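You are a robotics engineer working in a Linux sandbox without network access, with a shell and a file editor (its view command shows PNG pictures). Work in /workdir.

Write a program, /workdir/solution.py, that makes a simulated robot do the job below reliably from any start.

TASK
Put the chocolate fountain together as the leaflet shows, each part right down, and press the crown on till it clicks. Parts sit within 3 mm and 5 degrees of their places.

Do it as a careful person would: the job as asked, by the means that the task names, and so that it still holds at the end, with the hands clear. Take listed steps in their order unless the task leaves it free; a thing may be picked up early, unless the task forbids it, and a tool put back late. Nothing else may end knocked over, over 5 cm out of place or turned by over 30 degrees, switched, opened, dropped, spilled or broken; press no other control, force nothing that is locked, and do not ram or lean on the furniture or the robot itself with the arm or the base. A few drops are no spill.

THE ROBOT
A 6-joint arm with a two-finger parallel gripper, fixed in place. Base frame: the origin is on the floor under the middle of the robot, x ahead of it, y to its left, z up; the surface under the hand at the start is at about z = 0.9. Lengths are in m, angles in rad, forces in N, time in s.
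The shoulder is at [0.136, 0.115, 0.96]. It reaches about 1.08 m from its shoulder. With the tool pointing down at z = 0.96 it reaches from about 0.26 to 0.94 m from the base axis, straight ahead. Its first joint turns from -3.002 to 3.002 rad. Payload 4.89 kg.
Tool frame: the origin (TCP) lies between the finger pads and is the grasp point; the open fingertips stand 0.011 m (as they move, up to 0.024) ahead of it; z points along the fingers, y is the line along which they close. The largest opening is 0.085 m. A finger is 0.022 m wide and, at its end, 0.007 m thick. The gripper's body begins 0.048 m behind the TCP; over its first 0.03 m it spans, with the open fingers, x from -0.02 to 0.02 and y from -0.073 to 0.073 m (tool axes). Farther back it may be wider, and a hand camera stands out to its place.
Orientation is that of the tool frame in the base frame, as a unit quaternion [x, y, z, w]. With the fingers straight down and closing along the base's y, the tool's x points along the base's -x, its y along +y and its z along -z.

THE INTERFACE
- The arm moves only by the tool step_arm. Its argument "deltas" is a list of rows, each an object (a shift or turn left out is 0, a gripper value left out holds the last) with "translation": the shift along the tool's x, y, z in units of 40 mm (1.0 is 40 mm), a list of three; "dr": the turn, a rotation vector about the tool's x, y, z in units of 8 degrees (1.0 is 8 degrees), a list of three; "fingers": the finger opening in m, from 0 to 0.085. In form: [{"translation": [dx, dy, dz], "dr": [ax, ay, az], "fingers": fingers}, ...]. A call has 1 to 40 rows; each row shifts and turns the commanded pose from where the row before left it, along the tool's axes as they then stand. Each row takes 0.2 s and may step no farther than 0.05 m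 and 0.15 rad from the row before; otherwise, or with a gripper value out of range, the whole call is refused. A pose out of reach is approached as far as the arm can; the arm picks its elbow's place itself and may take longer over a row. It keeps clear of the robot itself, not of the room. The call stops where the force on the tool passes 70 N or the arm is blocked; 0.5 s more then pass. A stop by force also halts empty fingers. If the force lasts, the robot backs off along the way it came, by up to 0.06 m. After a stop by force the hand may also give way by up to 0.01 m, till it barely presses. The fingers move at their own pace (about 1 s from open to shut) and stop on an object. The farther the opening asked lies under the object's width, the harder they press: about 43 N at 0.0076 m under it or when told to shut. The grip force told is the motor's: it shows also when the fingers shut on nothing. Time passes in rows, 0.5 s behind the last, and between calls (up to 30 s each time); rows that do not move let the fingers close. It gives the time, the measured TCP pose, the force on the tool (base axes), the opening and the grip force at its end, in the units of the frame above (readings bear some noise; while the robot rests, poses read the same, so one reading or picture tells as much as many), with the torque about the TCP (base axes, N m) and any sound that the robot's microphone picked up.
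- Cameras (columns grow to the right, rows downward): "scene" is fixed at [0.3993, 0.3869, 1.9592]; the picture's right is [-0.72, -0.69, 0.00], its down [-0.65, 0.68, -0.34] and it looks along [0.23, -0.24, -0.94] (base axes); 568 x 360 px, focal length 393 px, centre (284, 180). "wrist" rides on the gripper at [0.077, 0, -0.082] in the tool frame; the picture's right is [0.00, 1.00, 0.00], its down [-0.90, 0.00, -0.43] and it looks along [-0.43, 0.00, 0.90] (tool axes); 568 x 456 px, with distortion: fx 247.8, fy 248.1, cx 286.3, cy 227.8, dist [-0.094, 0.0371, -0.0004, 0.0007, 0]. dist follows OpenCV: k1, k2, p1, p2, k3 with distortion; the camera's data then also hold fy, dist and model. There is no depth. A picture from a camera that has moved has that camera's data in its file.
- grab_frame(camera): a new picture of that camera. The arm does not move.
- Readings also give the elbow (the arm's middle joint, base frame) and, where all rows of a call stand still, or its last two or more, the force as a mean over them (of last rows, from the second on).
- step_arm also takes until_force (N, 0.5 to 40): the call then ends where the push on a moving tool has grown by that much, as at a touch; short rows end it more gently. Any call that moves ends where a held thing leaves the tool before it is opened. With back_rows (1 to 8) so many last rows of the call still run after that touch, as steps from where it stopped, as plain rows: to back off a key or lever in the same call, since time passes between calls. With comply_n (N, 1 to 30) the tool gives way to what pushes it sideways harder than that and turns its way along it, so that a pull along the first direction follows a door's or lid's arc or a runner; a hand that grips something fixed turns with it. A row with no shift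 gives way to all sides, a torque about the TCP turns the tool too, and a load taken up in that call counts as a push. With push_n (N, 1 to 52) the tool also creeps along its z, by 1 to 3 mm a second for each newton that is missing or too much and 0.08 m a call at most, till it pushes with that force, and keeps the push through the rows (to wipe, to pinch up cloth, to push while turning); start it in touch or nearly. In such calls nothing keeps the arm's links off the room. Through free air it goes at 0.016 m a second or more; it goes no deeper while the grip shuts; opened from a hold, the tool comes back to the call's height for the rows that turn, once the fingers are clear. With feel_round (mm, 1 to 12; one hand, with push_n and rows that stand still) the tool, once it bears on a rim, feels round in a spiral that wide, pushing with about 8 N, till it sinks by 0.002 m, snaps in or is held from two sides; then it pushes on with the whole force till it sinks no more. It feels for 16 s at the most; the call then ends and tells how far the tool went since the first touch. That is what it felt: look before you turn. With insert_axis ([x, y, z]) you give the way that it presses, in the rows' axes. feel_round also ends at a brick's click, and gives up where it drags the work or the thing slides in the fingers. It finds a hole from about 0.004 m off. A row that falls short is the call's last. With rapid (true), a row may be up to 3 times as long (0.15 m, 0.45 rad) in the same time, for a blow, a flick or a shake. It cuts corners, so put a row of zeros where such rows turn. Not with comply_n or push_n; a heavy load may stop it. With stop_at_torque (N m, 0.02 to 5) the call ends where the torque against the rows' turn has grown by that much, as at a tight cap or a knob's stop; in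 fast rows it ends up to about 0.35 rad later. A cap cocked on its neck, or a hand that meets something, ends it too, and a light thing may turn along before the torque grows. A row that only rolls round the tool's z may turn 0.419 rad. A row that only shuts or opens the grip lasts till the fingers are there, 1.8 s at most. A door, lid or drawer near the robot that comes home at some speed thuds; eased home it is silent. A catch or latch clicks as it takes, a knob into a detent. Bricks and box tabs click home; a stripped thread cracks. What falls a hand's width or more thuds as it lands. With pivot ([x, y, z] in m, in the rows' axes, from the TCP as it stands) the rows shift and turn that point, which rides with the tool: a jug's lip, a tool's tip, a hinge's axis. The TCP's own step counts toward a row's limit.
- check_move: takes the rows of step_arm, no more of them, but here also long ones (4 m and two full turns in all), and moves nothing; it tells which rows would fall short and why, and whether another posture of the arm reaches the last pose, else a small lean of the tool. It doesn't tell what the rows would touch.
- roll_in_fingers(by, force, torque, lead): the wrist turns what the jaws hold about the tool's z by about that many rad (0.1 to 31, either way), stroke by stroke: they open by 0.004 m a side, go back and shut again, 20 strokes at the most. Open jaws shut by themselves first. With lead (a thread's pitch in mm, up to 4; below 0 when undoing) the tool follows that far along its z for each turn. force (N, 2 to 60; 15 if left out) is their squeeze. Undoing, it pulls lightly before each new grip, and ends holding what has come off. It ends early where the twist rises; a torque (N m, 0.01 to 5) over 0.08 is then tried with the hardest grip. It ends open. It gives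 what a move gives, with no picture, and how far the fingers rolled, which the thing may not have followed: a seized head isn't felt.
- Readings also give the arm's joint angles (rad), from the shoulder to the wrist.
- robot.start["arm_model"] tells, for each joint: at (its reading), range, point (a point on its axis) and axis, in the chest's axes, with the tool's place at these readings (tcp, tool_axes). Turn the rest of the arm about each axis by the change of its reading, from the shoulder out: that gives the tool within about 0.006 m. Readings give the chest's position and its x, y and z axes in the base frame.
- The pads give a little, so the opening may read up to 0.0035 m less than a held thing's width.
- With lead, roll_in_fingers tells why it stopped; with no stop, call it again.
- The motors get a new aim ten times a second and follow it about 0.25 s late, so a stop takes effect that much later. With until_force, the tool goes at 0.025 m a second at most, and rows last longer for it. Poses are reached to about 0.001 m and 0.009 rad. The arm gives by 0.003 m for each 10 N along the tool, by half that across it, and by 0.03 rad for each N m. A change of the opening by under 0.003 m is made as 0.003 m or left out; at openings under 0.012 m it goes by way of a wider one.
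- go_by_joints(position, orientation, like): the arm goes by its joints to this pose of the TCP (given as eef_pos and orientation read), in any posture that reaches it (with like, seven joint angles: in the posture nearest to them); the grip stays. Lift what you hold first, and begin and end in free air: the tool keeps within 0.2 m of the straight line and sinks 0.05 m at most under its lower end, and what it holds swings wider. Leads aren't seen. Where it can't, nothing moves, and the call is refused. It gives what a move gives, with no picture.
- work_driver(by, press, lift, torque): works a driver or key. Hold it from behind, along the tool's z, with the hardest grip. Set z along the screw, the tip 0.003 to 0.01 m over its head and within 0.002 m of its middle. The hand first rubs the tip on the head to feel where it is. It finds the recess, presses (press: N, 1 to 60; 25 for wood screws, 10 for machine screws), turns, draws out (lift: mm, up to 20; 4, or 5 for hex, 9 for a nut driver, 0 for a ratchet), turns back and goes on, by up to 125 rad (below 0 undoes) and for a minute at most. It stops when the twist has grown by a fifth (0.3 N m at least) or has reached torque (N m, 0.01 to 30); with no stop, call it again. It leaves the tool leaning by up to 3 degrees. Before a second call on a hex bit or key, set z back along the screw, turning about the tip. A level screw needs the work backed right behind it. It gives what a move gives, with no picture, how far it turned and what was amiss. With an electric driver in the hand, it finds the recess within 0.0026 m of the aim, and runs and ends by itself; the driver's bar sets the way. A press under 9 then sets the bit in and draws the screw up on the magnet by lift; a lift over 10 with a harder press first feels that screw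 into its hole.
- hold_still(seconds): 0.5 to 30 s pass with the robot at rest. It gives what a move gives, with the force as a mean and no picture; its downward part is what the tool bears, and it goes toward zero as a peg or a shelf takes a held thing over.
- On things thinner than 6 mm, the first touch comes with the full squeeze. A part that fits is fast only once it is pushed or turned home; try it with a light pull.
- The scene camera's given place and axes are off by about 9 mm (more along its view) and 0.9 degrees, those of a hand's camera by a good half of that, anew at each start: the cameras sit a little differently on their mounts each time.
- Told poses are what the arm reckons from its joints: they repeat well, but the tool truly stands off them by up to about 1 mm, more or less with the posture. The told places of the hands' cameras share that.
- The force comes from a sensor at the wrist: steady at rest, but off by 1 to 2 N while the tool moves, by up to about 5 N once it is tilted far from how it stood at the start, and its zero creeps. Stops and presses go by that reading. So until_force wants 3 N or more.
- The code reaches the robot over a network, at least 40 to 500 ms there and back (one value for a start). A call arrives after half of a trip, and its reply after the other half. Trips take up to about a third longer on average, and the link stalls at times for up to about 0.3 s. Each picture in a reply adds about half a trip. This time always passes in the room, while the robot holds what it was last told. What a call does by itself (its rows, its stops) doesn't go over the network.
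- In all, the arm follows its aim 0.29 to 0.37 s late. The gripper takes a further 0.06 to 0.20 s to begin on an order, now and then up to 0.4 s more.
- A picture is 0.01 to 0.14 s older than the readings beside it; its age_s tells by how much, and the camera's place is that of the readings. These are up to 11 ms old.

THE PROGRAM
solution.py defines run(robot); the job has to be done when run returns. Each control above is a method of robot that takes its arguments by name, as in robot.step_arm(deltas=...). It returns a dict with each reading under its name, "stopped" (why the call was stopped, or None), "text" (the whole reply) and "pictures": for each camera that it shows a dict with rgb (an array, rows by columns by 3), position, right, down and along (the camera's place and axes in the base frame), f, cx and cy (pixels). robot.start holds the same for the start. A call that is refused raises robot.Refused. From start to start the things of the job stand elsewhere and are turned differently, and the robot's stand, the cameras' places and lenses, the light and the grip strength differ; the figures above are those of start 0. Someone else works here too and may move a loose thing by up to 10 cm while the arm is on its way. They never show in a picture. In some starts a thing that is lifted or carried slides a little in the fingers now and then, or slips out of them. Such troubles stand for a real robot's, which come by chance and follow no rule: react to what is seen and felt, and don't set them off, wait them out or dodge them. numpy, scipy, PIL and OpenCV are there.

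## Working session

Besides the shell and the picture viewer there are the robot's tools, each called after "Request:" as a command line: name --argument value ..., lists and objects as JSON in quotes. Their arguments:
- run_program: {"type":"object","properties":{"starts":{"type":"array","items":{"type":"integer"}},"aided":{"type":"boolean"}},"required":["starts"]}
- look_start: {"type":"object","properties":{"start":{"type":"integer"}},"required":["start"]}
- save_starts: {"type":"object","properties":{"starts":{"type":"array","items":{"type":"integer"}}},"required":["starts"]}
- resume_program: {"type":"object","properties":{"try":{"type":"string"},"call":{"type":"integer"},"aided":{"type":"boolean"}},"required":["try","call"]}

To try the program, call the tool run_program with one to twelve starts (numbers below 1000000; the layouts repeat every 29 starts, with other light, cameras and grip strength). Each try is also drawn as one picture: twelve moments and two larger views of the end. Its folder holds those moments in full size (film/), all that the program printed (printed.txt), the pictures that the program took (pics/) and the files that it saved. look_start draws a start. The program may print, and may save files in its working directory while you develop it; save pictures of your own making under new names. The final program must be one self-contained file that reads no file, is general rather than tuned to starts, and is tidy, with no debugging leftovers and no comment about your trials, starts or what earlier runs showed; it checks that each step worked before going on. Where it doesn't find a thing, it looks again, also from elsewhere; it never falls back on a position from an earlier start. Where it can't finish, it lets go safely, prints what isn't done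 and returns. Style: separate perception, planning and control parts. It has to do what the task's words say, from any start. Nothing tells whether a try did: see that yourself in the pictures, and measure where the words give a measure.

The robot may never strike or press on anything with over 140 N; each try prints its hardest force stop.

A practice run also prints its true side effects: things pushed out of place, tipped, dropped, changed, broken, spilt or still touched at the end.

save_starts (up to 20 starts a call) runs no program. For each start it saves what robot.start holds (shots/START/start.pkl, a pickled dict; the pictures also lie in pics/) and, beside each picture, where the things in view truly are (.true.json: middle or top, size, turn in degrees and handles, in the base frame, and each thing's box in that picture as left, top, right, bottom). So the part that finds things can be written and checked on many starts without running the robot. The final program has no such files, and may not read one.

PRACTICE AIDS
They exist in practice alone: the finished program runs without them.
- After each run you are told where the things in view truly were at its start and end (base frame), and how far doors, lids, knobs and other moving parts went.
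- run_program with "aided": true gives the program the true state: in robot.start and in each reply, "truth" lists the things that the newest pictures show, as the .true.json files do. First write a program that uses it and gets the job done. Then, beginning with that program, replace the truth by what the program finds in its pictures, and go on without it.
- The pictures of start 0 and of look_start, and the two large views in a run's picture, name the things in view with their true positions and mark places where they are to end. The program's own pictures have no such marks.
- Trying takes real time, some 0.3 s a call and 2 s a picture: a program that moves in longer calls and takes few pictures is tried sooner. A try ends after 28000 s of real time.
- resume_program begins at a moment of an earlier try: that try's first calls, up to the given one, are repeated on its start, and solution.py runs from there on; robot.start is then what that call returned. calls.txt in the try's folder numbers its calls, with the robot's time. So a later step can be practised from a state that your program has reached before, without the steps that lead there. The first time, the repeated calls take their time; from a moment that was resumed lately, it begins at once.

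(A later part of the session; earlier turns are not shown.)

```bash
cd /workdir && cat src/40_control.py; sed -n 1,300p src/50_task.py
```

```text
# ======================================================================== control

class Stopped(Trouble):
    """A move ended before its goal."""


class Arm:
    """The robot's controls, in poses of the base frame."""

    def __init__(self, robot, room):
        self.robot, self.room = robot, room
        self.mount = Mount()
        self.held = None
        self.clicks = 0
        self._read(robot.start)
        self.aim = self.tool

    def _read(self, reply):
        self.tool = Pose(np.array(reply["eef_pos"], float), Rotation.from_quat(reply["orientation"]).as_matrix())
        self.force = np.array(reply.get("mean force", reply["contact_force"]), float)
        self.opening = reply["opening"]
        self.clicks += sum(line.startswith("heard") and ("click" in line or "snap" in line)
                           for line in reply["text"].splitlines())

    @property
    def joints(self):
        return self.room.kinematics.solve(self.aim.p, self.aim.R)

    def follow(self, poses, **options):
        """Step through poses, one a row; gives why the arm stopped early, or None."""
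        for first in range(0, len(poses), 40):
            rows = []
            for pose in poses[first:first + 40]:
                rows.append({"translation": ((pose.p - self.aim.p) @ self.aim.R / 0.04).tolist(),
                             "dr": (rotvec_of(self.aim.R.T @ pose.R) / (8 * DEG)).tolist()})
                self.aim = pose
            reply = self.robot.step_arm(deltas=rows, **options)
            self._read(reply)
            if reply["stopped"]:
                self.aim = self.tool
                return reply["stopped"]
        return None

    def line(self, goal, stride=0.02, **options):
        """Move straight to a pose; gives why the arm stopped early, or None."""
        start = self.aim
        twist = rotvec_of(goal.R @ start.R.T)
        count = int(max(norm(goal.p - start.p) / stride, norm(twist) / 0.1)) + 1
        return self.follow([Pose(start.p + k * (goal.p - start.p), turn(k * twist) @ start.R)
                            for k in np.arange(1, count + 1) / count], **options)

    def move(self, goal, stride=0.02, **options):
        """Move straight to a pose that nothing should be in the way of."""
        why = self.line(goal, stride, **options)
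        if why:
            raise Stopped(why)

    def back_off(self, by):
        """Move away from a touch; the robot may stop once as the touch ends."""
        goal = self.aim.shifted(by)
        if self.line(goal, stride=0.01):
            self.move(goal, stride=0.01)

    def rise(self, height):
        """Go straight up, but no farther than the arm reaches."""
        kinematics = self.room.kinematics
        p = self.aim.p + np.linspace(0, height, 13)[1:, None] * UP
        p = p[kinematics.slack(kinematics.solve(p, np.tile(self.aim.R, (len(p), 1, 1)))) > 0.02]
        if len(p):
            self.line(Pose(p[-1], self.aim.R), stride=0.01)

    def travel(self, goal):
        """Go to a pose by a way that keeps clear of the room."""
        if np.isnan(self.joints).any():     # the arm is stretched out
            self.aim = self.tool
            self.move(self.aim.shifted(30 * MM * unit((self.room.kinematics.shoulder - self.aim.p) * [1, 1, 0])))
        route = plan_route(self.room, self.aim, goal, self.opening, self.held)
        joints = np.concatenate([np.linspace(a, b, 200) for a, b in zip(route, route[1:])])
        p, R, _ = self.room.kinematics.place(joints)
        twist = Rotation.from_matrix(R[1:] @ R[:-1].transpose(0, 2, 1)).magnitude()
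        rows = np.r_[0, np.cumsum(np.maximum(norm(np.diff(p, axis=0)) / 0.03, twist / 0.1))]
        marks = np.linspace(0, rows[-1], int(rows[-1]) + 2)[1:-1]
        why = self.follow([Pose(p[i], R[i]) for i in np.searchsorted(rows, marks)] + [goal])
        if why:
            raise Stopped(why)
        self.settle(goal)

    def settle(self, goal, within=1.2 * MM):
        """Take out what is left between the pose reached and a goal in free air."""
        if norm(self.tool.p - goal.p) > within or norm(rotvec_of(goal.R @ self.tool.R.T)) > 0.6 * DEG:
            self.aim = self.tool
            self.move(goal)

    def fingers(self, opening):
        self._read(self.robot.step_arm(deltas=[{"fingers": float(np.clip(opening, 0, 0.085))}]))

    def rest(self, seconds=0.5):
        """Stand still; gives the mean force."""
        self._read(self.robot.hold_still(seconds=seconds))
        return self.force

    def look(self):
        picture = self.robot.grab_frame(camera="wrist")["pictures"]["wrist"]
        return View(picture, self.mount, self.tool, self.opening)

    def look_from_above(self):
        return View(self.robot.grab_frame(camera="scene")["pictures"]["scene"], Mount())


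# ======================================================================== looking about

# Rounds of views, each wider than the last: a point (x, y) of the mat, distance, azimuth, lean.
TOURS = (
    [(-0.08, y, 0.46, 0, 10) for y in (-0.25, 0, 0.25)] + [(-0.08, 0.22, 0.36, 80, 22), (-0.08, -0.22, 0.36, -80, 22)],
    [(x, y, 0.42, 60 * np.sign(y), 0) for x, y in ((0, -0.35), (-0.25, -0.3), (-0.25, 0), (-0.25, 0.3), (0, 0.35))],
    [(x, y, 0.34, 0, -10) for x in (0.05, -0.2) for y in np.sign(x) * np.linspace(-0.45, 0.45, 5)],
)


class Scout:
    """Moves the camera about and keeps the room's bodies up to date."""

    def __init__(self, arm, room):
        self.arm, self.room = arm, room
        self.stack = [BASE]

    def others(self, *shapes):
        """The known bodies but for some, with the one in the hand."""
        held = [] if self.arm.held is None else [self.arm.held]
        return [body for body in [*self.room.bodies.values(), *held] if body.shape not in shapes]

    def remember(self, bodies):
        self.room.bodies.update((body.shape, body) for body in bodies)

    def bearing(self, point):
        """The direction from the shoulder to a point, in degrees."""
        x, y, _ = point - self.room.kinematics.shoulder
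        return np.arctan2(y, x) / DEG

    def look_at(self, target, distance, azimuth, lean):
        """A list with one view of a point, or an empty one if the hand cannot get there."""
        pose = plan_sight(self.room, target, distance, azimuth * DEG, lean * DEG, self.arm.opening)
        if pose is None:
            return []
        try:
            self.arm.travel(pose)
        except NoWay:
            return []
        return [self.arm.look()]

    def tour(self, stops):
        return [view for x, y, *way in stops for view in self.look_at(self.room.mat.point(x, y), *way)]

    # -------------------------------------------------------------------- the loose parts

    def locate_mat(self):
        """Find the mat from above, or else by sweeping the counter with the wrist camera."""
        self.room.mat = find_mat([self.arm.look_from_above()])
        if self.room.mat is None:
            spots = [0.65 * heading(azimuth * DEG) + MAT_Z * UP for azimuth in (-50, -25, 0, 25, 50)]
            views = [view for spot in spots for view in self.look_at(spot, 0.5, self.bearing(spot), 10)]
            self.room.mat = find_mat(views)
        if self.room.mat is None:
            raise DeadEnd("the mat is not to be found")

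    def locate_base(self):
        """Find the base and, from views all round it, the camera's mount; gives the views."""
        room = self.room
        for stops in (TOURS[0][:3], TOURS[1], TOURS[2]):
            views = self.tour(stops)
            room.mat = find_mat(views) or room.mat
            _, base = detect(BASE, [0], red_spots(views, room.mat), views, room.mat, [])
            if base is None:
                continue
            views += (self.tour(TOURS[0][3:4]) + self.look_at(base.middle, 0.24, 150, -45)
                      + self.look_at(base.middle, 0.27, 0, 40) + self.tour(TOURS[0][4:])
                      + self.look_at(base.middle, 0.24, -120, -35))
            base = calibrate(base, views)
            print(' base', [round(support(base, [view]), 2) for view in views])  # dbg
            if support(base, views) > SURE and not is_gone(base, views[-1:], []):
                room.mat = find_mat(views[:len(stops)]) or room.mat
                room.bodies[BASE] = base
                return views
        raise DeadEnd("the base is not to be found")

    def survey(self):
        """Find the base and all the loose parts afresh."""
        room = self.room
        room.bodies.clear()
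        room.unsure = True
        views = self.locate_base()
        self.remember(body for _, body in find_parts(SHAPES[1:], views, room.mat, self.others(), 0.08))
        self.remember(fit([resting(body, room.mat) for body in self.others()], views, calibrate=True))
        print(' mount', self.arm.mount.error * [1e3, 1e3, 1e3, 57.3, 57.3, 57.3])  # dbg
        self.search()
        if AUGER in room.bodies and room.bodies[AUGER].tilt < 45 * DEG:
            room.peg = Body(PEG, room.bodies[AUGER].foot, UP)

    def search(self):
        """Look all round for the parts whose places are not known, and closely at doubtful finds."""
        room = self.room
        for stops, margin in zip(TOURS, (0.08, 0.2, 0.3)):
            room.unsure = len(room.bodies) < len(SHAPES)
            if room.unsure:
                views = self.tour(stops)
                self.forget_moved(views)
                missing = [shape for shape in SHAPES if shape not in room.bodies]
                print(' search', [shape.name for shape in missing])  # dbg
                finds = find_parts(missing, views, room.mat, self.others(), margin)
                self.remember(body for _, body in finds)
                for score, body in finds:
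                    if score < SURE:
                        self.refit(body.shape, self.look_closely(body))
        room.unsure = len(room.bodies) < len(SHAPES)

    def look_closely(self, body):
        """A view of a loose part, or two if it does not stand flat; the slender auger is seen from two sides."""
        azimuth = self.bearing(body.middle)
        if body.shape is AUGER and not body.lies:
            return self.look_at(body.middle, 0.24, azimuth + 45, 40) + self.look_at(body.middle, 0.24, azimuth - 45, 40)
        views = self.look_at(body.middle, 0.28, azimuth, 10)
        if abs(body.axis[2]) < np.cos(3 * DEG) or not views:
            views += self.look_at(body.middle, 0.22, azimuth + 70, 10)
        return views

    def forget_moved(self, views):
        """Forget the loose parts that are no longer where they were; gives whether there were any."""
        gone = [shape for shape, body in self.room.bodies.items()
                if shape not in self.stack and is_gone(body, views, self.others())]
        for shape in gone:
            print('gone:', shape.name)  # dbg
            del self.room.bodies[shape]
        return bool(gone)

    def refit(self, shape, views):
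        """Update a loose part from close views; forget it if they do not show it there."""
        before, others = self.room.bodies.pop(shape), self.others()
        if not views:
            return False
        score, body = find_near(before, views, self.room.mat, others)
        if np.pi in shape.rests:
            flipped_score, flipped = find_near(before.flipped, views, self.room.mat, others)
            print('  flipped', round(score, 2), round(flipped_score, 2))  # dbg
            if flipped_score > max(SURE, score + 0.05):
                score, body = flipped_score, flipped
        score = min(score, 1.8 * support(body, views[-1:], others))
        print('  refit', shape.name, round(score, 2), (body.middle - before.middle) * 1e3, round(body.tilt / DEG, 1), truth_error(body))  # dbg
        if score > PLAUSIBLE:
            self.room.bodies[shape] = body
        return score > PLAUSIBLE

    def inspect(self, shape):
        """Look closely at a loose part, and find it anew if it has been moved; gives the views."""
        for _ in range(4):
            if shape not in self.room.bodies:
                self.search()
            if shape not in self.room.bodies:
                break
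            views = self.look_closely(self.room.bodies[shape])
            if self.forget_moved(views):
                self.search()
            elif self.refit(shape, views):
                return views
        raise DeadEnd(f"the {shape.name} is not to be found")

    # -------------------------------------------------------------------- the stack

    def follow_stack(self, views, needed=PLAUSIBLE, span=8 * MM, pitch=0.8 * MM):
        """Update the stack for a shift as a whole; gives whether the views show it."""
        stack = [self.room.bodies[shape] for shape in self.stack]
        score, bodies = find_stack(stack, views, self.others(*self.stack), span, pitch)
        print('  stack', round(score, 2), (bodies[0].foot - stack[0].foot)[:2] * 1e3, truth_error(bodies[0]))  # dbg
        if score > needed:
            self.remember(bodies)
        return score > needed

    def refit_seated(self, shapes, views, play):
        """Parts of the stack may be off sideways by their play, but hardly in height or tilt."""
        leeway = np.array([play, play, 0.2 * MM])
        guesses = [Guess(self.room.bodies[shape], leeway, (2 if shape is AUGER else 0.1) * DEG) for shape in shapes]
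        self.remember(fit(guesses, views, self.others(*shapes), (3, 2, 1.5, 1.5)))

    def measure_stack(self):
        """Look at the stack from two sides, and find it anew if it has been moved; gives the views."""
        for _ in range(2):
            top = self.room.bodies[self.stack[-1]].middle
            azimuth = self.bearing(top)
            views = self.look_at(top, 0.22, azimuth + 50, 25) + self.look_at(top, 0.22, azimuth - 50, 25)
            if views and self.follow_stack(views):
                return views
            self.follow_stack(self.tour(TOURS[0][:3]), span=0.12, pitch=3 * MM)
        raise DeadEnd("the base is not to be found")

    def refit_base(self):
        """Measure how the bare base stands."""
        views = self.measure_stack()
        base, = fit([Guess(self.room.bodies[BASE], pivot=BASE.height / 2)], views, self.others(BASE))
        self.remember(fit([resting(base, self.room.mat)], views, self.others(BASE)))
        print('  base now', self.room.bodies[BASE].tilt / DEG, truth_error(self.room.bodies[BASE]))  # dbg

    def check_seated(self, step, views, needed=PLAUSIBLE):
        """Add a part to the stack if the views show it on its seat; note where else on the stack it is."""
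        seat, others = seat_of(self.room, step), self.others(step.shape)
        body, = fit([Guess(seat, 3 * MM, 3 * DEG)], views, others, (6, 4, 3, 2, 2, 1.5))
        score = support(body, views, others)
        if score < SURE:
            score, body = find_askew(seat, passing_height(self.room, seat, self.stack) + 15 * MM, views, others)
        print('  seating', round(score, 2), (body.foot - seat.foot) * 1e3, round(angle_between(body.axis, seat.axis) / DEG, 1), truth_error(body))  # dbg
        debug(views[0], [body, *[self.room.bodies[s] for s in self.stack]])  # dbg
        self.room.bodies.pop(step.shape, None)
        if score < needed:
            return False
        highest = 8 * MM if step.shape is CROWN else 3 * MM
        if norm(body.foot - seat.foot) > highest or angle_between(body.axis, seat.axis) > 4.5 * DEG:
            self.room.bodies[step.shape] = body
            return False
        self.room.bodies[step.shape] = body if step.shape is CROWN else seat
        self.stack.append(step.shape)
        self.refit_seated([step.onto, step.shape], views, 1.5 * MM)
        return True


# ======================================================================== the job

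# Where to aim in repeated tries, along and across the way the hand faces.
NUDGES = np.array([(0, 0), (0, 0), (1.5, 0), (-1.5, 0), (0, 1.5), (0, -1.5)]) * MM
GIVE = np.diag([0.15, 0.15, 0.3]) * MM      # of the arm for each newton, in the tool's axes
MOST_TROUBLES = 14


class Job:
    def __init__(self, robot):
        self.room = Room(Kinematics(robot.start))
        self.arm = Arm(robot, self.room)
        self.scout = Scout(self.arm, self.room)
        self.home = self.arm.tool
        self.grip = None
        self.tried = {shape: [] for shape in SHAPES}    # grips, so that a poor one is not repeated
        self.clicked = False

    # -------------------------------------------------------------------- handling

    @property
    def holding(self):
        return self.arm.held is not None and self.arm.opening > self.grip.width / 5

    def take(self, shape, goal=None, rise=0.0):
        """Take hold of a part; gives whether the hold suits setting it on a goal from `rise` above."""
        arm, room = self.arm, self.room
        views = self.scout.inspect(shape)
        direct = goal and plan_grip(room, shape, arm.joints, self.tried[shape], goal, rise)
        plan = direct or plan_grip(room, shape, arm.joints, self.tried[shape])
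        if plan is None:
            raise DeadEnd(f"there is no way to grip the {shape.name}")
        grip, held, pose = plan
        self.grip = grip
        print('  grip lean', round(np.arctan2(-held.axis[0], -held.axis[2]) / DEG), 'z', pose.R[:, 2], bool(direct))  # dbg
        hover = hover_over(grip, room.bodies[shape])
        self.tried[shape].append(pose)
        arm.fingers(grip.open_width)
        arm.travel(pose.shifted(hover))
        if not self.scout.refit(shape, views + [arm.look()]) or room.bodies[shape].axis @ pose.R @ held.axis < 0.5:
            self.tried[shape].pop()
            raise Trouble(f"the {shape.name} has been moved")
        pose = nearest_tool_pose(pose, held, room.bodies[shape])
        arm.move(pose.shifted(0.9 * hover))
        if arm.line(pose, until_force=5) and norm(arm.tool.p - pose.p) > 3 * MM:
            raise Trouble(f"the hand met something on its way to the {shape.name}")
        print('  at grip', (arm.tool.p - pose.p) @ pose.R * 1e3, arm.force)  # dbg
        arm.fingers(0)
        print('  closed', round(arm.opening * 1e3, 1), arm.force)  # dbg
        if abs(arm.opening - grip.width + 1.5 * MM) > 4 * MM:
            raise Trouble(f"the fingers missed the {shape.name}")
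        self.tried[shape].pop()
        arm.held = grip.squared(room.bodies.pop(shape).in_hand(arm.tool))
        return bool(direct)

    def lift(self):
        """Raise the held part off the stack, or out from among its neighbours."""
        arm, room = self.arm, self.room
        part, base = arm.held.in_room(arm.tool), room.bodies[BASE]
        if norm(across(part.middle - base.foot, base.axis)) < 30 * MM:
            shift = max(passing_height(room, part, self.scout.stack) + 15 * MM, 0) * base.axis
        else:
            shift = plan_lift(room, arm.aim, arm.opening, arm.held, 35 * MM) * (part.foot[2] < MAT_Z + 0.1)
        arm.move(arm.aim.shifted(shift), stride=0.008)

    def check_hold(self, view, refine=False):
        """See where the held part is between the pads; gives whether it has slid or turned."""
        arm, others = self.arm, self.scout.others(self.grip.shape)
        if not self.holding:
            raise Trouble(f"the {self.grip.shape.name} slipped out")
        if isinstance(self.grip, RimGrip):
            return False
        score, held = find_in_hand(arm.held, self.grip.pinch, view, others)
        slid = support(arm.held, [view], others) < 0.65 * score
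        print('  held', (held.middle - arm.held.middle) * 1e3, round(angle_between(held.axis, arm.held.axis) / DEG, 1), round(support(arm.held, [view], others), 2), round(score, 2), 'SLID' * int(slid), 'open', round(arm.opening * 1e3, 1), truth_error((held if slid or refine else arm.held).in_room(arm.tool)))  # dbg
        debug(view, [held, *[self.room.bodies[s] for s in self.scout.stack if s in self.room.bodies]])  # dbg
        if slid or refine:
            arm.held = held
        return slid

    def lower(self, goal, height, **options):
        """Bring the held part to a height over a goal, allowing for how the arm lags its aim."""
        arm = self.arm
        lag = across(arm.held.in_room(arm.aim).foot - arm.held.in_room(arm.tool).foot, goal.axis)
        shift = height * goal.axis + limited(lag, 1.5 * MM)
```

```bash
cd /workdir && sed -n 300,600p src/50_task.py
```

```text
        shift = height * goal.axis + limited(lag, 1.5 * MM)
        why = arm.line(nearest_tool_pose(arm.aim, arm.held, goal).shifted(shift), **options)
        print('  lower', round(height * 1e3), 'lag', lag[:2] * 1e3, 'err', (arm.held.in_room(arm.tool).foot - goal.at(height)) * 1e3, arm.force)  # dbg
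        return why

    def height_over(self, goal):
        return (self.arm.held.in_room(self.arm.tool).foot - goal.foot) @ goal.axis

    def release(self, beside=()):
        """Let go of a part that has been set down, and rise clear of it and of those beside it."""
        arm, room, grip = self.arm, self.room, self.grip
        body = room.bodies[grip.shape] = arm.held.in_room(arm.tool)
        arm.fingers(grip.open_width)
        arm.held = None
        taller = max(room.bodies[shape].top[2] for shape in (grip.shape, *beside)) - body.top[2]
        hover = hover_over(grip, body)
        arm.move(arm.aim.shifted(hover + taller * unit(hover)))
        arm.fingers(0.085)

    def put_down(self):
        """Set the held part on a free place of the mat, as upright as can be."""
        arm = self.arm
        self.check_hold(arm.look())
        pose = plan_parking(self.room, self.grip, arm.held, arm.aim, arm.joints)
        print('  park', pose.p, 'tilt', round(arm.held.in_room(pose).tilt / DEG), 'z', pose.R[:, 2])  # dbg
        arm.travel(pose.shifted(55 * MM * UP))
        self.check_hold(arm.look())
        retreat = self.grip.retreat(arm.held.in_room(pose).axis)
        if retreat.any():
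            self.tip_over(pose, retreat)
        else:
            arm.line(pose.shifted(-10 * MM * UP), until_force=4)
            self.release()

    def tip_over(self, pose, retreat):
        """Stand the held tier on its edge, and draw the fingers out from under it."""
        arm = self.arm
        arm.line(pose, until_force=4)
        arm.fingers(self.grip.open_width)
        arm.held, self.room.unsure = None, True
        debug(arm.look(), [])  # dbg
        arm.move(arm.aim.shifted(retreat))
        debug(arm.look(), [])  # dbg
        arm.move(arm.aim.shifted(60 * MM * UP))
        arm.fingers(0.085)

    # -------------------------------------------------------------------- the steps

    def level_base(self):
        """Set the base further onto the mat if it rocks on the mat's edge."""
        arm, room = self.arm, self.room
        base = room.bodies[BASE]
        goal = plan_footing(room) if base.tilt > 2 * DEG else None
        if goal is None:
            return
        self.take(BASE, goal, 10 * MM)
        print('  level', base.middle, room.mat.inset(base.middle), goal.middle, room.mat.inset(goal.middle))  # dbg
        try:
            arm.move(arm.aim.shifted(16 * MM * UP), stride=0.004)
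            self.lower(goal, 10 * MM, stride=0.008)
        finally:
            arm.line(arm.aim.shifted(-20 * MM * UP), until_force=6)
            self.release()
        self.scout.refit_base()

    def make_room(self):
        """Put aside the parts that the stack would hem in, and what is in their way."""
        stack = self.scout.stack
        for _ in SHAPES:
            shape = plan_clearing(self.room, stack, self.arm.joints)
            if shape is None:
                break
            print('aside:', shape.name)  # dbg
            if shape in stack:
                stack.remove(shape)
            self.take(shape)
            self.lift()
            self.put_down()

    def sight_stack(self, step, view):
        """Measure the stack in the view that shows the held part; gives whether it could be done."""
        seen = self.scout.follow_stack([view], PLAUSIBLE if step.shape is BASIN else SURE)
        if seen:
            self.scout.refit_seated([step.onto], [view], 0.3 * MM)
        return seen

    def take_aim(self, step):
        """Hold the part well over its seat and in line with it; gives whether the stack was seen."""
        arm, room, scout = self.arm, self.room, self.scout
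        for _ in range(4):
            goal = seat_of(room, step)
            rise = sighting_height(room, step, goal, scout.stack)
            cost, pose = plan_placing(room, self.grip, arm.held, goal, rise, arm.joints)
            print('  place cost', round(cost, 2), 'z', pose.R[:, 2])  # dbg
            if not np.isfinite(cost):
                break
            arm.travel(pose.shifted(rise * goal.axis))
            view = arm.look()
            self.check_hold(view, refine=step.shape is not AUGER)
            seen = self.sight_stack(step, view)
            goal, part = seat_of(room, step), arm.held.in_room(arm.tool)
            if norm(part.foot - goal.at(rise)) < 5 * MM and angle_between(part.axis, goal.axis) < 3 * DEG:
                return seen
        raise Trouble(f"the {step.shape.name} cannot be set on as it is held")

    def is_down(self, step, goal):
        """Whether the held part has come to bear on its seat; it may have slid on the way."""
        near = 6 * MM if step.shape is CROWN else 3 * MM
        if abs(self.height_over(goal)) > near:
            self.check_hold(self.arm.look())
        print('  height', round(self.height_over(goal) * 1e3, 1), 'tilt', round(angle_between(self.arm.held.in_room(self.arm.tool).axis, goal.axis) / DEG, 1))  # dbg
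        return abs(self.height_over(goal)) < near

    def thread(self, step, ahead, aside):
        """Lower the held part onto its seat, aiming off by a nudge; gives whether it got there."""
        arm, room = self.arm, self.room
        seen = self.take_aim(step)
        goal = seat_of(room, step)
        self.lower(goal, self.height_over(goal) - 2 * MM)
        met = self.lower(goal, step.sleeve + 6 * MM, until_force=4)
        view = arm.look()
        slid = self.check_hold(view)
        if not (step.shape is not BASIN and self.sight_stack(step, view) or seen):
            raise Trouble("the stack does not show where it was")
        if met or slid:
            return False
        side = arm.tool.R[:, 1]
        goal = seat_of(room, step).shifted(ahead * np.cross(side, goal.axis) + aside * side)
        self.lower(goal, step.sleeve + 4 * MM, until_force=4)
        self.lower(goal, step.sleeve + 2 * MM, until_force=4)
        self.lower(goal, -8 * MM, until_force=6)
        if self.is_down(step, goal):
            return True
        arm.line(arm.aim.shifted(-max(self.height_over(goal) + 8 * MM, 0) * goal.axis), until_force=6)
        return self.is_down(step, goal)

    def centre(self):
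        """Ease a seated part toward the base's axis, so that the play of the fits does not add up."""
        arm, base = self.arm, self.room.bodies[BASE]
        for _ in range(2):
            off = across(base.foot - arm.held.in_room(arm.tool).foot, base.axis)
            print('  centre', off[:2] * 1e3, arm.force)  # dbg
            if norm(off) < 0.5 * MM or arm.line(arm.aim.shifted(limited(off, 0.8 * MM)), until_force=3):
                break
        print('  centred', across(base.foot - arm.held.in_room(arm.tool).foot, base.axis)[:2] * 1e3, arm.force)  # dbg

    def fit_part(self, step):
        """Fetch a part, set it on its seat and see that it sits there."""
        arm, room, scout = self.arm, self.room, self.scout
        goal = seat_of(room, step)
        for _ in range(4):
            direct = self.take(step.shape, goal, sighting_height(room, step, goal, scout.stack))
            self.lift()
            if direct:
                break
            self.put_down()
        else:
            raise Trouble(f"the {step.shape.name} cannot be stood upright")
        self.check_hold(arm.look())
        for nudge in NUDGES:
            if self.thread(step, *nudge):
                break
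            print('again:', step.shape.name)  # dbg
            self.lift()
        else:
            raise Trouble(f"the {step.shape.name} does not go down")
        if step.shape is not AUGER:
            self.centre()
        self.release(scout.stack)
        if not scout.check_seated(step, scout.measure_stack()):
            raise Trouble(f"the {step.shape.name} does not sit on its seat")

    def press_crown(self):
        """Press on the crown's rim with the fingertips, ever harder, till it clicks."""
        arm, crown = self.arm, self.room.bodies[CROWN]
        if not arm.clicks:
            pose = plan_press(self.room, crown, arm.joints)
            arm.fingers(PRESS_OPENING)
            arm.travel(pose.shifted(25 * MM * crown.axis))
            unloaded = arm.rest()
            arm.line(pose.shifted(-8 * MM * crown.axis), until_force=4)
            print('  touch', (arm.tool.p - pose.p) * 1e3, arm.force, pose.R[:, 2])  # dbg
            while (not arm.clicks and (arm.force - unloaded) @ crown.axis < 55
                   and (pose.p - arm.tool.p) @ crown.axis < 10 * MM):
                arm.move(arm.aim.shifted(-8 * pose.R @ GIVE @ pose.R.T @ crown.axis))
                print('  press', (arm.tool.p - pose.p) * 1e3, arm.force - unloaded, arm.opening)  # dbg
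            arm.back_off(pose.p + 30 * MM * crown.axis - arm.aim.p)
            arm.fingers(0.085)
        self.scout.stack.remove(CROWN)
        if not self.scout.check_seated(LEAFLET[-1], self.scout.measure_stack()):
            arm.clicks = 0
            raise Trouble("the crown does not sit on its seat")
        if not arm.clicks:
            raise Trouble("the crown has not clicked")
        self.clicked = True

    # -------------------------------------------------------------------- the whole

    @property
    def step(self):
        return LEAFLET[min(len(self.scout.stack), len(LEAFLET)) - 1]

    def free_hand(self):
        """Put down what the hand still holds, or else open it and rise."""
        arm = self.arm
        arm.rest(1.0)
        if self.holding:
            self.lift()
            self.put_down()
        else:
            if arm.held is not None:
                arm.held, self.room.unsure = None, True
            elif self.grip and arm.opening < self.grip.open_width - 5 * MM:
                arm.fingers(self.grip.open_width)
            arm.rise(60 * MM)
            arm.fingers(0.085)

    def recover(self):
        """Free the hand and see how things stand."""
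        scout, bodies = self.scout, self.room.bodies
        self.free_hand()
        if BASE not in bodies:
            return
        step, views = self.step, scout.measure_stack()
        if step.shape not in bodies:
            scout.check_seated(step, views, SURE)
        scout.search()
        if step.shape not in bodies:
            scout.check_seated(step, scout.measure_stack())

    def assemble(self):
        self.scout.locate_mat()
        troubles, shaken = 0, False
        while not self.clicked:
            try:
                if shaken:
                    self.recover()
                shaken = False
                if BASE not in self.room.bodies:
                    self.scout.survey()
                print(' ' + self.step.shape.name)  # dbg
                if CROWN in self.scout.stack:
                    self.press_crown()
                    continue
                if self.scout.stack == [BASE]:
                    self.level_base()
                self.make_room()
                self.arm.clicks = 0
                self.fit_part(self.step)
            except Trouble as trouble:
                print(f"Trouble: {trouble}.")
                troubles, shaken = troubles + trouble.weight, True
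                if troubles > MOST_TROUBLES:
                    raise

    def let_go(self):
        """Free the hand; what cannot be put aside is set down right where it is."""
        try:
            self.free_hand()
        finally:
            if self.arm.held is not None:
                self.arm.line(self.arm.aim.shifted((COUNTER_Z - self.arm.aim.p[2]) * UP), until_force=4)
                self.release()

    def withdraw(self):
        """Go back to where the hand began, unless the fountain now stands near there."""
        if hand_gap(self.room, self.home, self.arm.opening) > 50 * MM:
            self.arm.travel(self.home)

    def report(self):
        left = [f"set on the {step.shape.name}" for step in LEAFLET if step.shape not in self.scout.stack]
        if self.clicked:
            print("The fountain is put together and its crown has clicked.")
        else:
            print("Not done: " + ", ".join([*left, "press the crown on"]) + ".")


def run(robot):
    job = Job(robot)

    def attempt(stage):
        try:
            stage()
        except (Trouble, robot.Refused) as trouble:
            print(f"Giving up: {trouble}.")

    attempt(job.assemble)
    if not job.clicked:
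        attempt(job.let_go)
    attempt(job.withdraw)
    job.report()
```

```bash
cd /workdir && cat src/20_perception.py
```

```text
# ======================================================================== perception

class Mount:
    """How the wrist camera truly sits: a shift and a turn in its own axes."""

    def __init__(self):
        self.error = np.zeros(6)
        self.spread = np.array([6 * MM] * 3 + [0.7 * DEG] * 3)


class View:
    """A picture with its camera, and the hand as it stood."""

    def __init__(self, picture, mount, tool=None, opening=None):
        self.mount, self.tool = mount, tool
        self.told = Pose(np.array(picture["position"], float), Rotation.from_matrix(
            np.array([picture[k] for k in ("right", "down", "along")]).T).as_matrix())
        self.focal = np.array([picture["f"], picture.get("fy", picture["f"])])
        self.centre = np.array([picture["cx"], picture["cy"]])
        self.lens = picture.get("dist", np.zeros(5))
        self.image = cv2.GaussianBlur(np.float32(picture["rgb"]), (0, 0), 0.6)
        self.opening = opening
        self.update()
        gx, gy = (cv2.Sobel(self.image, cv2.CV_32F, *d, scale=1 / 8) for d in ((1, 0), (0, 1)))
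        xx, yy, xy = ((a * b).mean(2) for a, b in ((gx, gx), (gy, gy), (gx, gy)))
        self.grain = np.sqrt(np.percentile(xx + yy, 25))
        self.sharp = np.dstack([xx - yy, 2 * xy]) / (xx + yy + 4 + 9 * self.grain ** 2)[..., None]
        self.broad = cv2.GaussianBlur(self.sharp, (0, 0), 1.2)
        self.busy = ndimage.maximum_filter(np.sqrt(xx + yy), 15) > 8 + 2 * self.grain
        self.grey = ndimage.maximum_filter(self.image.min(2) > 0.75 * self.image.max(2), 7)
        self.white = cv2.GaussianBlur(self.image.min(2), (0, 0), 1.0)

    def update(self):
        """Apply the mount's error, and blank out the gripper."""
        error = self.mount.error
        self.eye = self.told.p + self.told.R @ error[:3]
        self.axes = self.told.R @ turn(error[3:])
        blocked = np.zeros(self.image.shape[:2], np.uint8)
        if self.tool is not None:
            for prism in hand_prisms(self.opening):
                corners = np.clip(self.project(self.tool.p + prism @ self.tool.R.T), -4000, 4000)
                cv2.fillConvexPoly(blocked, cv2.convexHull(np.int32(np.rint(corners))), 1)
        blocked[[0, -1]] = blocked[:, [0, -1]] = 1
        self.free = cv2.dilate(blocked, np.ones((7, 7), np.uint8)) == 0

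    def project(self, points):
        local = (points - self.eye) @ self.axes
        depth = np.maximum(local[..., 2], 5 * MM)
        x, y = local[..., 0] / depth, local[..., 1] / depth
        k1, k2, p1, p2 = self.lens[:4]
        r2 = np.minimum(x * x + y * y, 3)
        gain = 1 + k1 * r2 + k2 * r2 * r2
        return np.stack([x * gain + 2 * p1 * x * y + p2 * (r2 + 2 * x * x),
                         y * gain + p1 * (r2 + 2 * y * y) + 2 * p2 * x * y], -1) * self.focal + self.centre

    def pixels(self, uv):
        """Row and column indices, kept inside the picture."""
        rows, cols = self.free.shape
        return (np.clip(np.rint(uv[..., 1]), 0, rows - 1).astype(int),
                np.clip(np.rint(uv[..., 0]), 0, cols - 1).astype(int))

    @staticmethod
    def sample(image, uv):
        uv = np.float32(uv)
        return cv2.remap(image, uv[..., 0], uv[..., 1], cv2.INTER_CUBIC, borderMode=cv2.BORDER_REPLICATE)


@dataclass
class Outline:
    """A body's edge points in a view."""
    points: np.ndarray      # base frame
    uv: np.ndarray          # in the picture
    normal: np.ndarray      # across the edge, in the picture
    gain: np.ndarray        # pixels along the normal for a shift of the point


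def outline(view, body, others=(), spacing=3.0, cropped=True):
    """The edge points of a body that a view shows, about `spacing` pixels apart."""
    body = body.in_room(view.tool)
    axes = shortest_turn(UP, body.axis)
    step = spacing * norm(view.eye - body.middle) / view.focal[0]
    points, tangents = body.shape.edges((view.eye - body.foot) @ axes, step)
    points, tangents = body.foot + points @ axes.T, tangents @ axes.T
    uv = view.project(points)
    slope = np.stack([view.project(points + 1e-5 * e) - uv for e in np.eye(3)], -1) / 1e-5
    along = np.einsum("nij,nj->ni", slope, tangents)
    normal = unit(along)[:, ::-1] * [1, -1]
    keep = norm(along) * step > 0.25 * spacing
    if cropped:
        keep &= view.free[view.pixels(uv)]
    for other in others:
        other = other.in_room(view.tool)
        if other.shape is not body.shape and keep.any() and _may_hide(other, body, view.eye):
            axes = shortest_turn(UP, other.axis)
            keep &= ~other.shape.hides((points - other.foot) @ axes, (view.eye - other.foot) @ axes)
    return Outline(points[keep], uv[keep], normal[keep], np.einsum("ni,nij->nj", normal, slope)[keep])


def _may_hide(other, body, eye):
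    sizes = [np.arcsin(min(1.0, np.hypot(b.shape.radius, b.shape.height / 2) / norm(b.middle - eye)))
             for b in (other, body)]
    return angle_between(other.middle - eye, body.middle - eye) < sum(sizes)


def find_edges(view, edge, reach):
    """How far along its normal each point's edge lies, and how much that counts."""
    steps = np.arange(-reach - 4, reach + 4.01, 0.5)
    line = edge.uv[:, None] + steps[:, None] * edge.normal[:, None]
    tangent = edge.normal[:, None, ::-1] * [1, -1]
    profile = sum(view.sample(view.image, line + k * tangent) for k in (-1, 0, 1)) / 3
    slope = profile[:, 2:] - profile[:, :-2]
    strength = norm(slope) / np.sqrt(3)
    crisp = strength - norm(ndimage.uniform_filter1d(slope, 13, axis=1)) / np.sqrt(3)
    strength, crisp = strength[:, 6:-6], crisp[:, 7:-7]
    steps = steps[6:-6]
    left, here, right = strength[:, :-2], strength[:, 1:-1], strength[:, 2:]
    merit = np.where((here >= right) & (here > left),
                     np.sqrt(np.maximum(crisp, 0)) * np.exp(-(steps[2:-2] / reach) ** 2), 0)
    index = np.arange(len(merit)), merit.argmax(1)
    left, here, right = left[index], here[index], right[index]
    offset = steps[2:-2][index[1]] + 0.25 * (left - right) / np.minimum(left - 2 * here + right, -1e-6)
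    weight = np.clip((crisp[index] - 1 - 2 * view.grain) / 12, 0, 1) * (merit[index] > 0)
    return np.where(weight > 0, offset, 0), weight


def _robust(weight, offset, reach):
    """Weights for a least-squares fit that count far edges less."""
    return weight / (1 + (4 * offset / reach) ** 2) / (0.5 * reach) ** 2


def _doubled(normal):
    """A direction with its angle doubled, so that its sign does not count."""
    return np.stack([normal[:, 0] ** 2 - normal[:, 1] ** 2, 2 * normal[:, 0] * normal[:, 1]], 1)


def _tally(edge, directions, free):
    """How well the picture's edge directions at an outline's points agree with it: (sums, counts).

    One straight edge is not enough: the points that run the rarer way have to agree as well.
    """
    normals = _doubled(edge.normal)
    agreement, counts = (directions * normals).sum(-1) * free, free.sum(-1)
    rare = normals @ normals.sum(0) < 0
    ceiling = 0.25 + (agreement[..., rare].sum(-1) + 1) / (free[..., rare].sum(-1) + 2)
    return np.minimum(agreement.sum(-1), ceiling * counts), counts


def _streak(view, feet, axis):
    """How much whiter than both its sides the middle line of augers is: (sums, counts)."""
    line = feet[:, None] + np.linspace(0.05, 0.95, 20)[:, None] * AUGER.height * axis
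    aside = unit(np.cross(line - view.eye, axis)) * 1.5 * AUGER.radius
    middle, left, right = (view.pixels(view.project(line + k * aside)) for k in (0, -1, 1))
    step = view.white[middle] - np.maximum(view.white[left], view.white[right])
    return (np.clip(step / 25, -1, 1) * view.free[middle]).sum(1), view.free[middle].sum(1)


def joint_support(bodies, views, others=()):
    """How well the pictures bear out some bodies: about 0 for not at all, up to 1."""
    total, count = 0.0, 0
    for view, body in product(views, bodies):
        edge = outline(view, body, [*bodies, *others])
        if len(edge.uv):
            sums, counts = _tally(edge, view.sample(view.sharp, edge.uv[None])[0], np.ones(len(edge.uv)))
            total, count = total + sums, count + counts
        if body.shape is AUGER and len(bodies) == 1:
            placed = body.in_room(view.tool)
            sums, counts = _streak(view, placed.foot[None], placed.axis)
            total, count = total + sums[0], count + counts[0]
    return total / (count + 12)


def support(body, views, others=()):
    return joint_support([body], views, others)


@dataclass
class Guess:
    """A body with how far its point at height `pivot`, and its axis, may be off."""
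    body: Body
    shift: object = 5 * MM
    tilt: object = 5 * DEG
    pivot: float = 0.0


def fit(guesses, views, others=(), reaches=(4, 3, 2, 2, 1.5), calibrate=False):
    """Move the bodies, and the camera's mount if asked, till their edges lie on the pictures'."""
    bodies = [guess.body for guess in guesses]
    mount, size = views[0].mount, 5 * len(bodies) + 6
    for reach in reaches:
        normal_matrix, pull = np.zeros((size, size)), np.zeros(size)

        def add(columns, jacobian, wanted, weight):
            normal_matrix[np.ix_(columns, columns)] += jacobian.T @ (jacobian * weight[:, None])
            pull[columns] += jacobian.T @ (weight * wanted)

        mount_columns = np.arange(size - 6, size)
        add(mount_columns, np.eye(6), -mount.error * calibrate,
            1 / (mount.spread * (1 if calibrate else 1e-5)) ** 2)
        sideways = [shortest_turn(UP, body.axis)[:, :2] for body in bodies]
        for i, (guess, body) in enumerate(zip(guesses, bodies)):
            own = 5 * i + np.arange(5)
            add(own[:3], np.eye(3), guess.body.at(guess.pivot) - body.at(guess.pivot),
                np.ones(3) / np.square(guess.shift))
            add(own[3:], sideways[i], guess.body.axis - body.axis, np.ones(3) / np.square(guess.tilt))
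            for view in views:
                edge = outline(view, body, [*bodies, *others])
                if not len(edge.uv):
                    continue
                offset, weight = find_edges(view, edge, reach)
                frame = view.tool.R if body.held else np.eye(3)
                moment = np.cross(edge.points - body.in_room(view.tool).at(guess.pivot), edge.gain)
                jacobian = np.hstack([
                    edge.gain @ frame, moment @ frame @ np.cross(body.axis, sideways[i].T).T,
                    -edge.gain @ view.told.R, -np.cross(edge.points - view.eye, edge.gain) @ view.axes])
                add(np.r_[own, mount_columns], jacobian, offset, _robust(weight, offset, reach))
        step = np.linalg.solve(normal_matrix, pull)
        for i, (guess, body) in enumerate(zip(guesses, bodies)):
            axis = unit(body.axis + sideways[i] @ step[5 * i + 3:5 * i + 5])
            foot = body.at(guess.pivot) + step[5 * i:5 * i + 3] - guess.pivot * axis
            bodies[i] = replace(body, foot=foot, axis=axis)
        if calibrate:
            mount.error = mount.error + step[-6:]
            for view in views:
                view.update()
    return bodies


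def calibrate(base, views):
    """Find the camera's mount from views of the base from many sides; gives the base."""
    mount, best = views[0].mount, (-1.0, None, None)
    for offset in sorted(product((0, -7 * MM, 7 * MM), repeat=3), key=np.count_nonzero):
        mount.error = np.r_[offset, 0, 0, 0]
        for view in views:
            view.update()
        start = Guess(base.shifted(views[0].told.R @ offset), 10 * MM, pivot=BASE.height / 2)
        found, = fit([start], views, reaches=(10, 8, 6, 6, 4, 4, 3, 2, 2, 1.5), calibrate=True)
        best = max(best, (support(found, views), found, mount.error), key=lambda item: item[0])
        if best[0] > 0.8:
            break
    mount.error = best[2]
    for view in views:
        view.update()
    return best[1]


# ------------------------------------------------------------------------ finding things

SURE, PLAUSIBLE = 0.55, 0.42    # support


@dataclass(frozen=True)
class Mat:
    """The draining mat; its x points away from the robot, across its short side."""
    centre: np.ndarray
    azimuth: float
    half = np.array([0.16, 0.39])

    @property
    def axes(self):
        return turn(self.azimuth * UP)[:2, :2]

    def local(self, points):
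        return (points[..., :2] - self.centre) @ self.axes

    def point(self, x, y, z=MAT_Z):
        return np.append(self.centre + self.axes @ [x, y], z)

    def inset(self, points):
        """How far inside the edge points lie."""
        return (self.half - np.abs(self.local(points))).min(-1)


def resting(body, mat, shift=4 * MM):
    """The guess for a loose body: it stands flat if it is on end and well on the mat."""
    half, axis = body.shape.height / 2, UP * np.sign(body.axis[2])
    level = 2 * DEG if body.shape is BASE else 12 * DEG     # the base may have a foot off the mat
    if (angle_between(body.axis, axis) < level and mat.inset(body.middle) > 12 * MM
            and abs(body.middle[2] - half - MAT_Z) < 5 * MM):
        flat = Body(body.shape, np.append(body.middle[:2], MAT_Z + half) - half * axis, axis)
        return Guess(flat, np.array([shift, shift, 0.2 * MM]), (1 if body.shape is AUGER else 0.1) * DEG)
    return Guess(body, shift, 5 * DEG, body.shape.height / 2)


def _plan_grid(z, pitch):
    """Points all over the counter within the arm's reach."""
    x, y = np.meshgrid(np.arange(0.25, 1.15, pitch), np.arange(-0.9, 1.0, pitch), indexing="ij")
    return np.dstack([x, y, np.full_like(x, z)])


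def _mean_over(views, points, value):
    """For each point, the mean of value(view, pixels) over the views that show it."""
    total, seen = np.zeros(points.shape[:-1]), np.zeros(points.shape[:-1])
    for view in views:
        index = view.pixels(view.project(points))
        free = view.free[index] & ((points - view.eye) @ view.axes[:, 2] > 0)
        total += free * value(view, index)
        seen += free
    return total / np.maximum(seen, 1)


def _blueness(view, index):
    red, green, blue = np.moveaxis(view.image[index] + 1, -1, 0)
    return np.clip(np.log(blue / red), 0, 0.3) / 0.3 * (green > 1.04 * red) * (blue > 0.95 * green) * (blue > 45)


def _redness(view, index):
    red, green, blue = np.moveaxis(view.image[index] + 1, -1, 0)
    return (red > 1.9 * green) & (blue > 0.62 * green) & (red > 60)


def find_mat(views, pitch=4 * MM):
    """Where a rectangle of the mat's size covers the most blue, or None."""
    grid = _plan_grid(MAT_Z, pitch)
    blue = np.float32(_mean_over(views, grid, _blueness))
    offsets = np.moveaxis(np.mgrid[-110:111, -110:111], 0, -1) * pitch
    best = (0.25, None)
    for azimuth in np.arange(-15, 15.1, 0.5) * DEG:
        inside = np.float32(np.clip(Mat(np.zeros(2), azimuth).inset(offsets) / pitch + 0.5, 0, 1))
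        cover = cv2.filter2D(blue, -1, inside / inside.sum(), borderType=cv2.BORDER_CONSTANT)
        if cover.max() > best[0]:
            best = (cover.max(), Mat(grid[cover > cover.max() - 5e-4][:, :2].mean(0), azimuth))
    return best[1]


def red_spots(views, mat):
    """Places round the largest red patch near the mat, where the base may stand."""
    grid = _plan_grid(MAT_Z + 0.06, 4 * MM)
    near = (mat.inset(grid) > -0.2) & (mat.local(grid)[..., 0] < mat.half[0])
    red = ndimage.gaussian_filter(_mean_over(views, grid, _redness) * near, 9)
    peak = grid[np.unravel_index(np.argmax(red), red.shape)]
    return grid[(norm(grid - peak) < 0.07) & (red.max() > 0.25)][:, :2]


def busy_spots(views, mat, known, margin):
    """Places on and round the mat with edges near them that no known body explains."""
    spots = _plan_grid(MAT_Z + 0.015, 4 * MM).reshape(-1, 3)
    (x, y), (deep, wide) = mat.local(spots).T, mat.half
    spots = spots[(x > -deep - margin - 0.1) & (x < deep + 0.02) & (np.abs(y) < wide + margin)]
    for body in known:
        if body.tilt < 45 * DEG:
            spots = spots[norm(spots[:, :2] - body.middle[:2]) > min(body.shape.radius, BASE.radius)]
        else:
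            spots = spots[body.distance(spots) > 8 * MM]
    return spots[_mean_over(views, spots, lambda view, index: view.busy[index]) > 0.45][:, :2]


def _shifted_evidence(view, edge, shifts):
    """How well an outline lies on the picture's edges at each of many shifts: (sums, counts)."""
    index = view.pixels(view.project(edge.points + shifts[:, None]))
    return _tally(edge, view.broad[index], view.free[index])


def _evidence(view, shape, axis, feet):
    """A quick, coarse support for a shape at many places close together: (sums, counts)."""
    if shape is AUGER:
        return _streak(view, feet, axis)
    sample = Body(shape, feet.mean(0), axis)
    edge = outline(view, sample, spacing=4 + shape.radius / 0.015, cropped=False)
    return _shifted_evidence(view, edge, feet - sample.foot)


def _scan(shape, axis, spots, views, mat, keep):
    """The best few places for a shape that rests with its axis one way: (score, body)."""
    floor = np.interp(mat.inset(spots), [-0.01, 0.01], [COUNTER_Z, MAT_Z])
    feet = np.c_[spots, floor + shape.depth_under_middle(angle_between(axis, UP))] - axis * shape.height / 2
    _, tiles = np.unique(np.floor(spots / 0.07) @ [1, 1000], return_inverse=True)
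    total, count = np.zeros(len(spots)), np.zeros(len(spots))
    for tile, view in product(range(tiles.max() + 1), views):
        members = np.flatnonzero(tiles == tile)
        if view.free[view.pixels(view.project(feet[members] + axis * shape.height / 2))].any():
            sums, counts = _evidence(view, shape, axis, feet[members])
            total[members] += sums
            count[members] += counts
    score, best = total / (count + 15), []
    for _ in range(keep):
        i = np.argmax(score)
        best.append((score[i], Body(shape, feet[i], axis)))
        score[norm(spots - spots[i]) < 0.015] = -1
    return best


def detect(shape, tilts, spots, views, mat, known):
    """Search the spots for a shape that rests at one of the tilts; gives (support, body)."""
    best = (0.0, None)
    for tilt in tilts:
        ways = max(1, int(np.sin(tilt) * np.pi * max(shape.height, 2 * shape.radius) / (6 * MM)))
        places = spots
        if ways > 1:
            middles = np.c_[spots, np.full(len(spots), MAT_Z + 0.015)]
            places = spots[_mean_over(views, middles, lambda view, index: view.grey[index]) > 0.45]
        if not len(places):
            continue
        axes = [np.sin(tilt) * heading(2 * np.pi * k / ways) + np.cos(tilt) * UP for k in range(ways)]
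        hits = [hit for axis in axes for hit in _scan(shape, axis, places, views, mat, 4 if ways == 1 else 3)]
        for _, body in sorted(hits, key=lambda hit: -hit[0])[:10]:
            body, = fit([Guess(body, 6 * MM, 8 * DEG, shape.height / 2)], views, known, (4, 3, 3, 2, 2, 1.5))
            if abs(body.middle[2] - shape.depth_under_middle(body.tilt) - MAT_Z + 4 * MM) < 12 * MM:
                best = max(best, (support(body, views, known), body), key=lambda hit: hit[0])
        if best[0] > SURE:
            break
    return best


def find_parts(shapes, views, mat, known, margin):
    """What is found of some shapes, first of those that stand: a list of (support, body)."""
    found = {}
    for standing, shape in product((True, False), shapes):
        if shape not in found:
            others = [*known, *(body for _, body in found.values())]
            score, body = detect(shape, shape.rests[:1] if standing else shape.rests,
                                 busy_spots(views, mat, others, margin), views, mat, others)
            print('     detect', shape.name, standing, round(score, 2))  # dbg
            if score > (SURE if standing else PLAUSIBLE):
                found[shape] = score, body
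    return list(found.values())


def _likeliest(shape, axes, points, pivot, views, frame):
    """The ten best bodies with one of the axes and their pivot at one of the points of a frame."""
    hits = []
    for axis in axes:
        feet = points - pivot * axis
        sums, counts = np.sum([_evidence(view, shape, frame.R @ axis, frame.p + feet @ frame.R.T)
                               for view in views], axis=0)
        score = sums / (counts + 15)
        hits += [(score[i], Body(shape, feet[i], axis)) for i in np.argsort(-score)[:2]]
    return [body for _, body in sorted(hits, key=lambda hit: -hit[0])[:10]]


def find_in_hand(held, pivot, view, others):
    """Where a part is between the pads: (support, body).

    It may have slid or turned; the greater the turn, the more support it takes to believe it.
    """
    side = np.cross([0, 1, 0], held.axis)
    slides = np.array([a * held.axis + b * side for a, b in product(np.arange(-32, 9, 2), np.arange(-9, 10))]) * MM
    points = held.at(pivot) + slides[slides @ held.axis > pivot - held.shape.height - 8 * MM]
    axes = [turn([0, tilt, 0]) @ held.axis for tilt in np.arange(-20 * DEG, 20 * DEG, 1.2 * MM / max(pivot, 30 * MM))]
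    hits = []
    for body in [held, *_likeliest(held.shape, axes, points, pivot, [view], view.tool)]:
        leeway = np.array([1.5, 0.5, 1.5])
        found, = fit([Guess(replace(body, held=True), leeway * MM, leeway * DEG, pivot)],
                     [view], others, (3, 2, 2, 1.5, 1.5))
        hits.append((support(found, [view], others), found))
    best = max(hits, key=lambda hit: hit[0] - 0.8 * angle_between(hit[1].axis, held.axis))
    return hits[0] if hits[0][0] > 0.88 * best[0] else best


def find_askew(near, rise, views, others):
    """Where a part is that may hang or lean, up to `rise` over a body: (support, body)."""
    pivot = near.shape.height / 2
    points = near.middle + np.array(list(product((-3, 0, 3), (-3, 0, 3), np.arange(0, rise / MM, 2.5)))) * MM
    axes = [shortest_turn(UP, near.axis) @ turn(tilt * heading(azimuth)) @ UP for tilt in np.arange(0, 31, 6) * DEG
            for azimuth in np.linspace(0, 2 * np.pi, 1 + int(tilt / DEG), False)]
    starts = _likeliest(near.shape, axes, points, pivot, views, Pose(np.zeros(3), np.eye(3)))
    bodies = [fit([Guess(body, 4 * MM, 5 * DEG, pivot)], views, others)[0] for body in [near, *starts]]
    return max(((support(body, views, others), body) for body in bodies), key=lambda hit: hit[0])


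def find_near(near, views, mat, others):
    """Where exactly a loose part is that rests about like a body: (support, body)."""
    body, = fit([resting(near, mat)], views, others, (6, 4, 3, 2, 2, 1.5))
    score = support(body, views, others)
    if score < SURE + 0.08 and len(views) > 1:
        askew = find_askew(near, 15 * MM, views, others)
        if askew[0] > max(SURE, score + 0.1):
            return askew
    return score, body


def find_stack(stack, views, others, span, pitch):
    """The stack, which may have been shifted sideways by up to `span`: (support, bodies)."""
    def settled(shift):
        for reach in (3, 2, 1.5, 1.5):
            bodies = [body.shifted(shift) for body in stack]
            normal_matrix, pull = np.eye(2) / (3 * MM) ** 2, np.zeros(2)
            for view, body in product(views, bodies):
                edge = outline(view, body, [*bodies, *others])
                if len(edge.uv):
                    offset, weight = find_edges(view, edge, reach)
                    weight = _robust(weight, offset, reach)
                    normal_matrix += edge.gain[:, :2].T @ (edge.gain[:, :2] * weight[:, None])
                    pull += edge.gain[:, :2].T @ (weight * offset)
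            shift = shift + np.append(np.linalg.solve(normal_matrix, pull), 0)
        bodies = [body.shifted(shift) for body in stack]
        return joint_support(bodies, views, others) - 0.1 * norm(shift) / span, bodies

    shifts = np.array([(x, y, 0) for x, y in product(np.arange(-span, span + pitch / 2, pitch), repeat=2)])
    score = np.zeros(len(shifts))
    for view, body in product(views, stack):
        edge = outline(view, body, [*stack, *others])
        score += np.concatenate([_shifted_evidence(view, edge, some)[0] for some in np.array_split(shifts, 16)])
    peaks = [np.zeros(3)]
    for _ in range(3):
        peaks.append(shifts[np.argmax(score)])
        score[norm(shifts - peaks[-1]) < 2.5 * pitch] = -np.inf
    return max(map(settled, peaks), key=lambda hit: hit[0])


def is_gone(body, views, others):
    """Whether views that should show most of a body show nothing of it."""
    views = [view for view in views if len(outline(view, body, others).uv)
             > max(30, 0.7 * len(outline(view, body, cropped=False).uv))]
    if not views:
        return False
    body, = fit([Guess(body, 2 * MM, 2 * DEG, body.shape.height / 2)], views, others)
    print('     seen', body.shape.name, round(support(body, views, others), 2))  # dbg
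    return support(body, views, others) < 0.3
```

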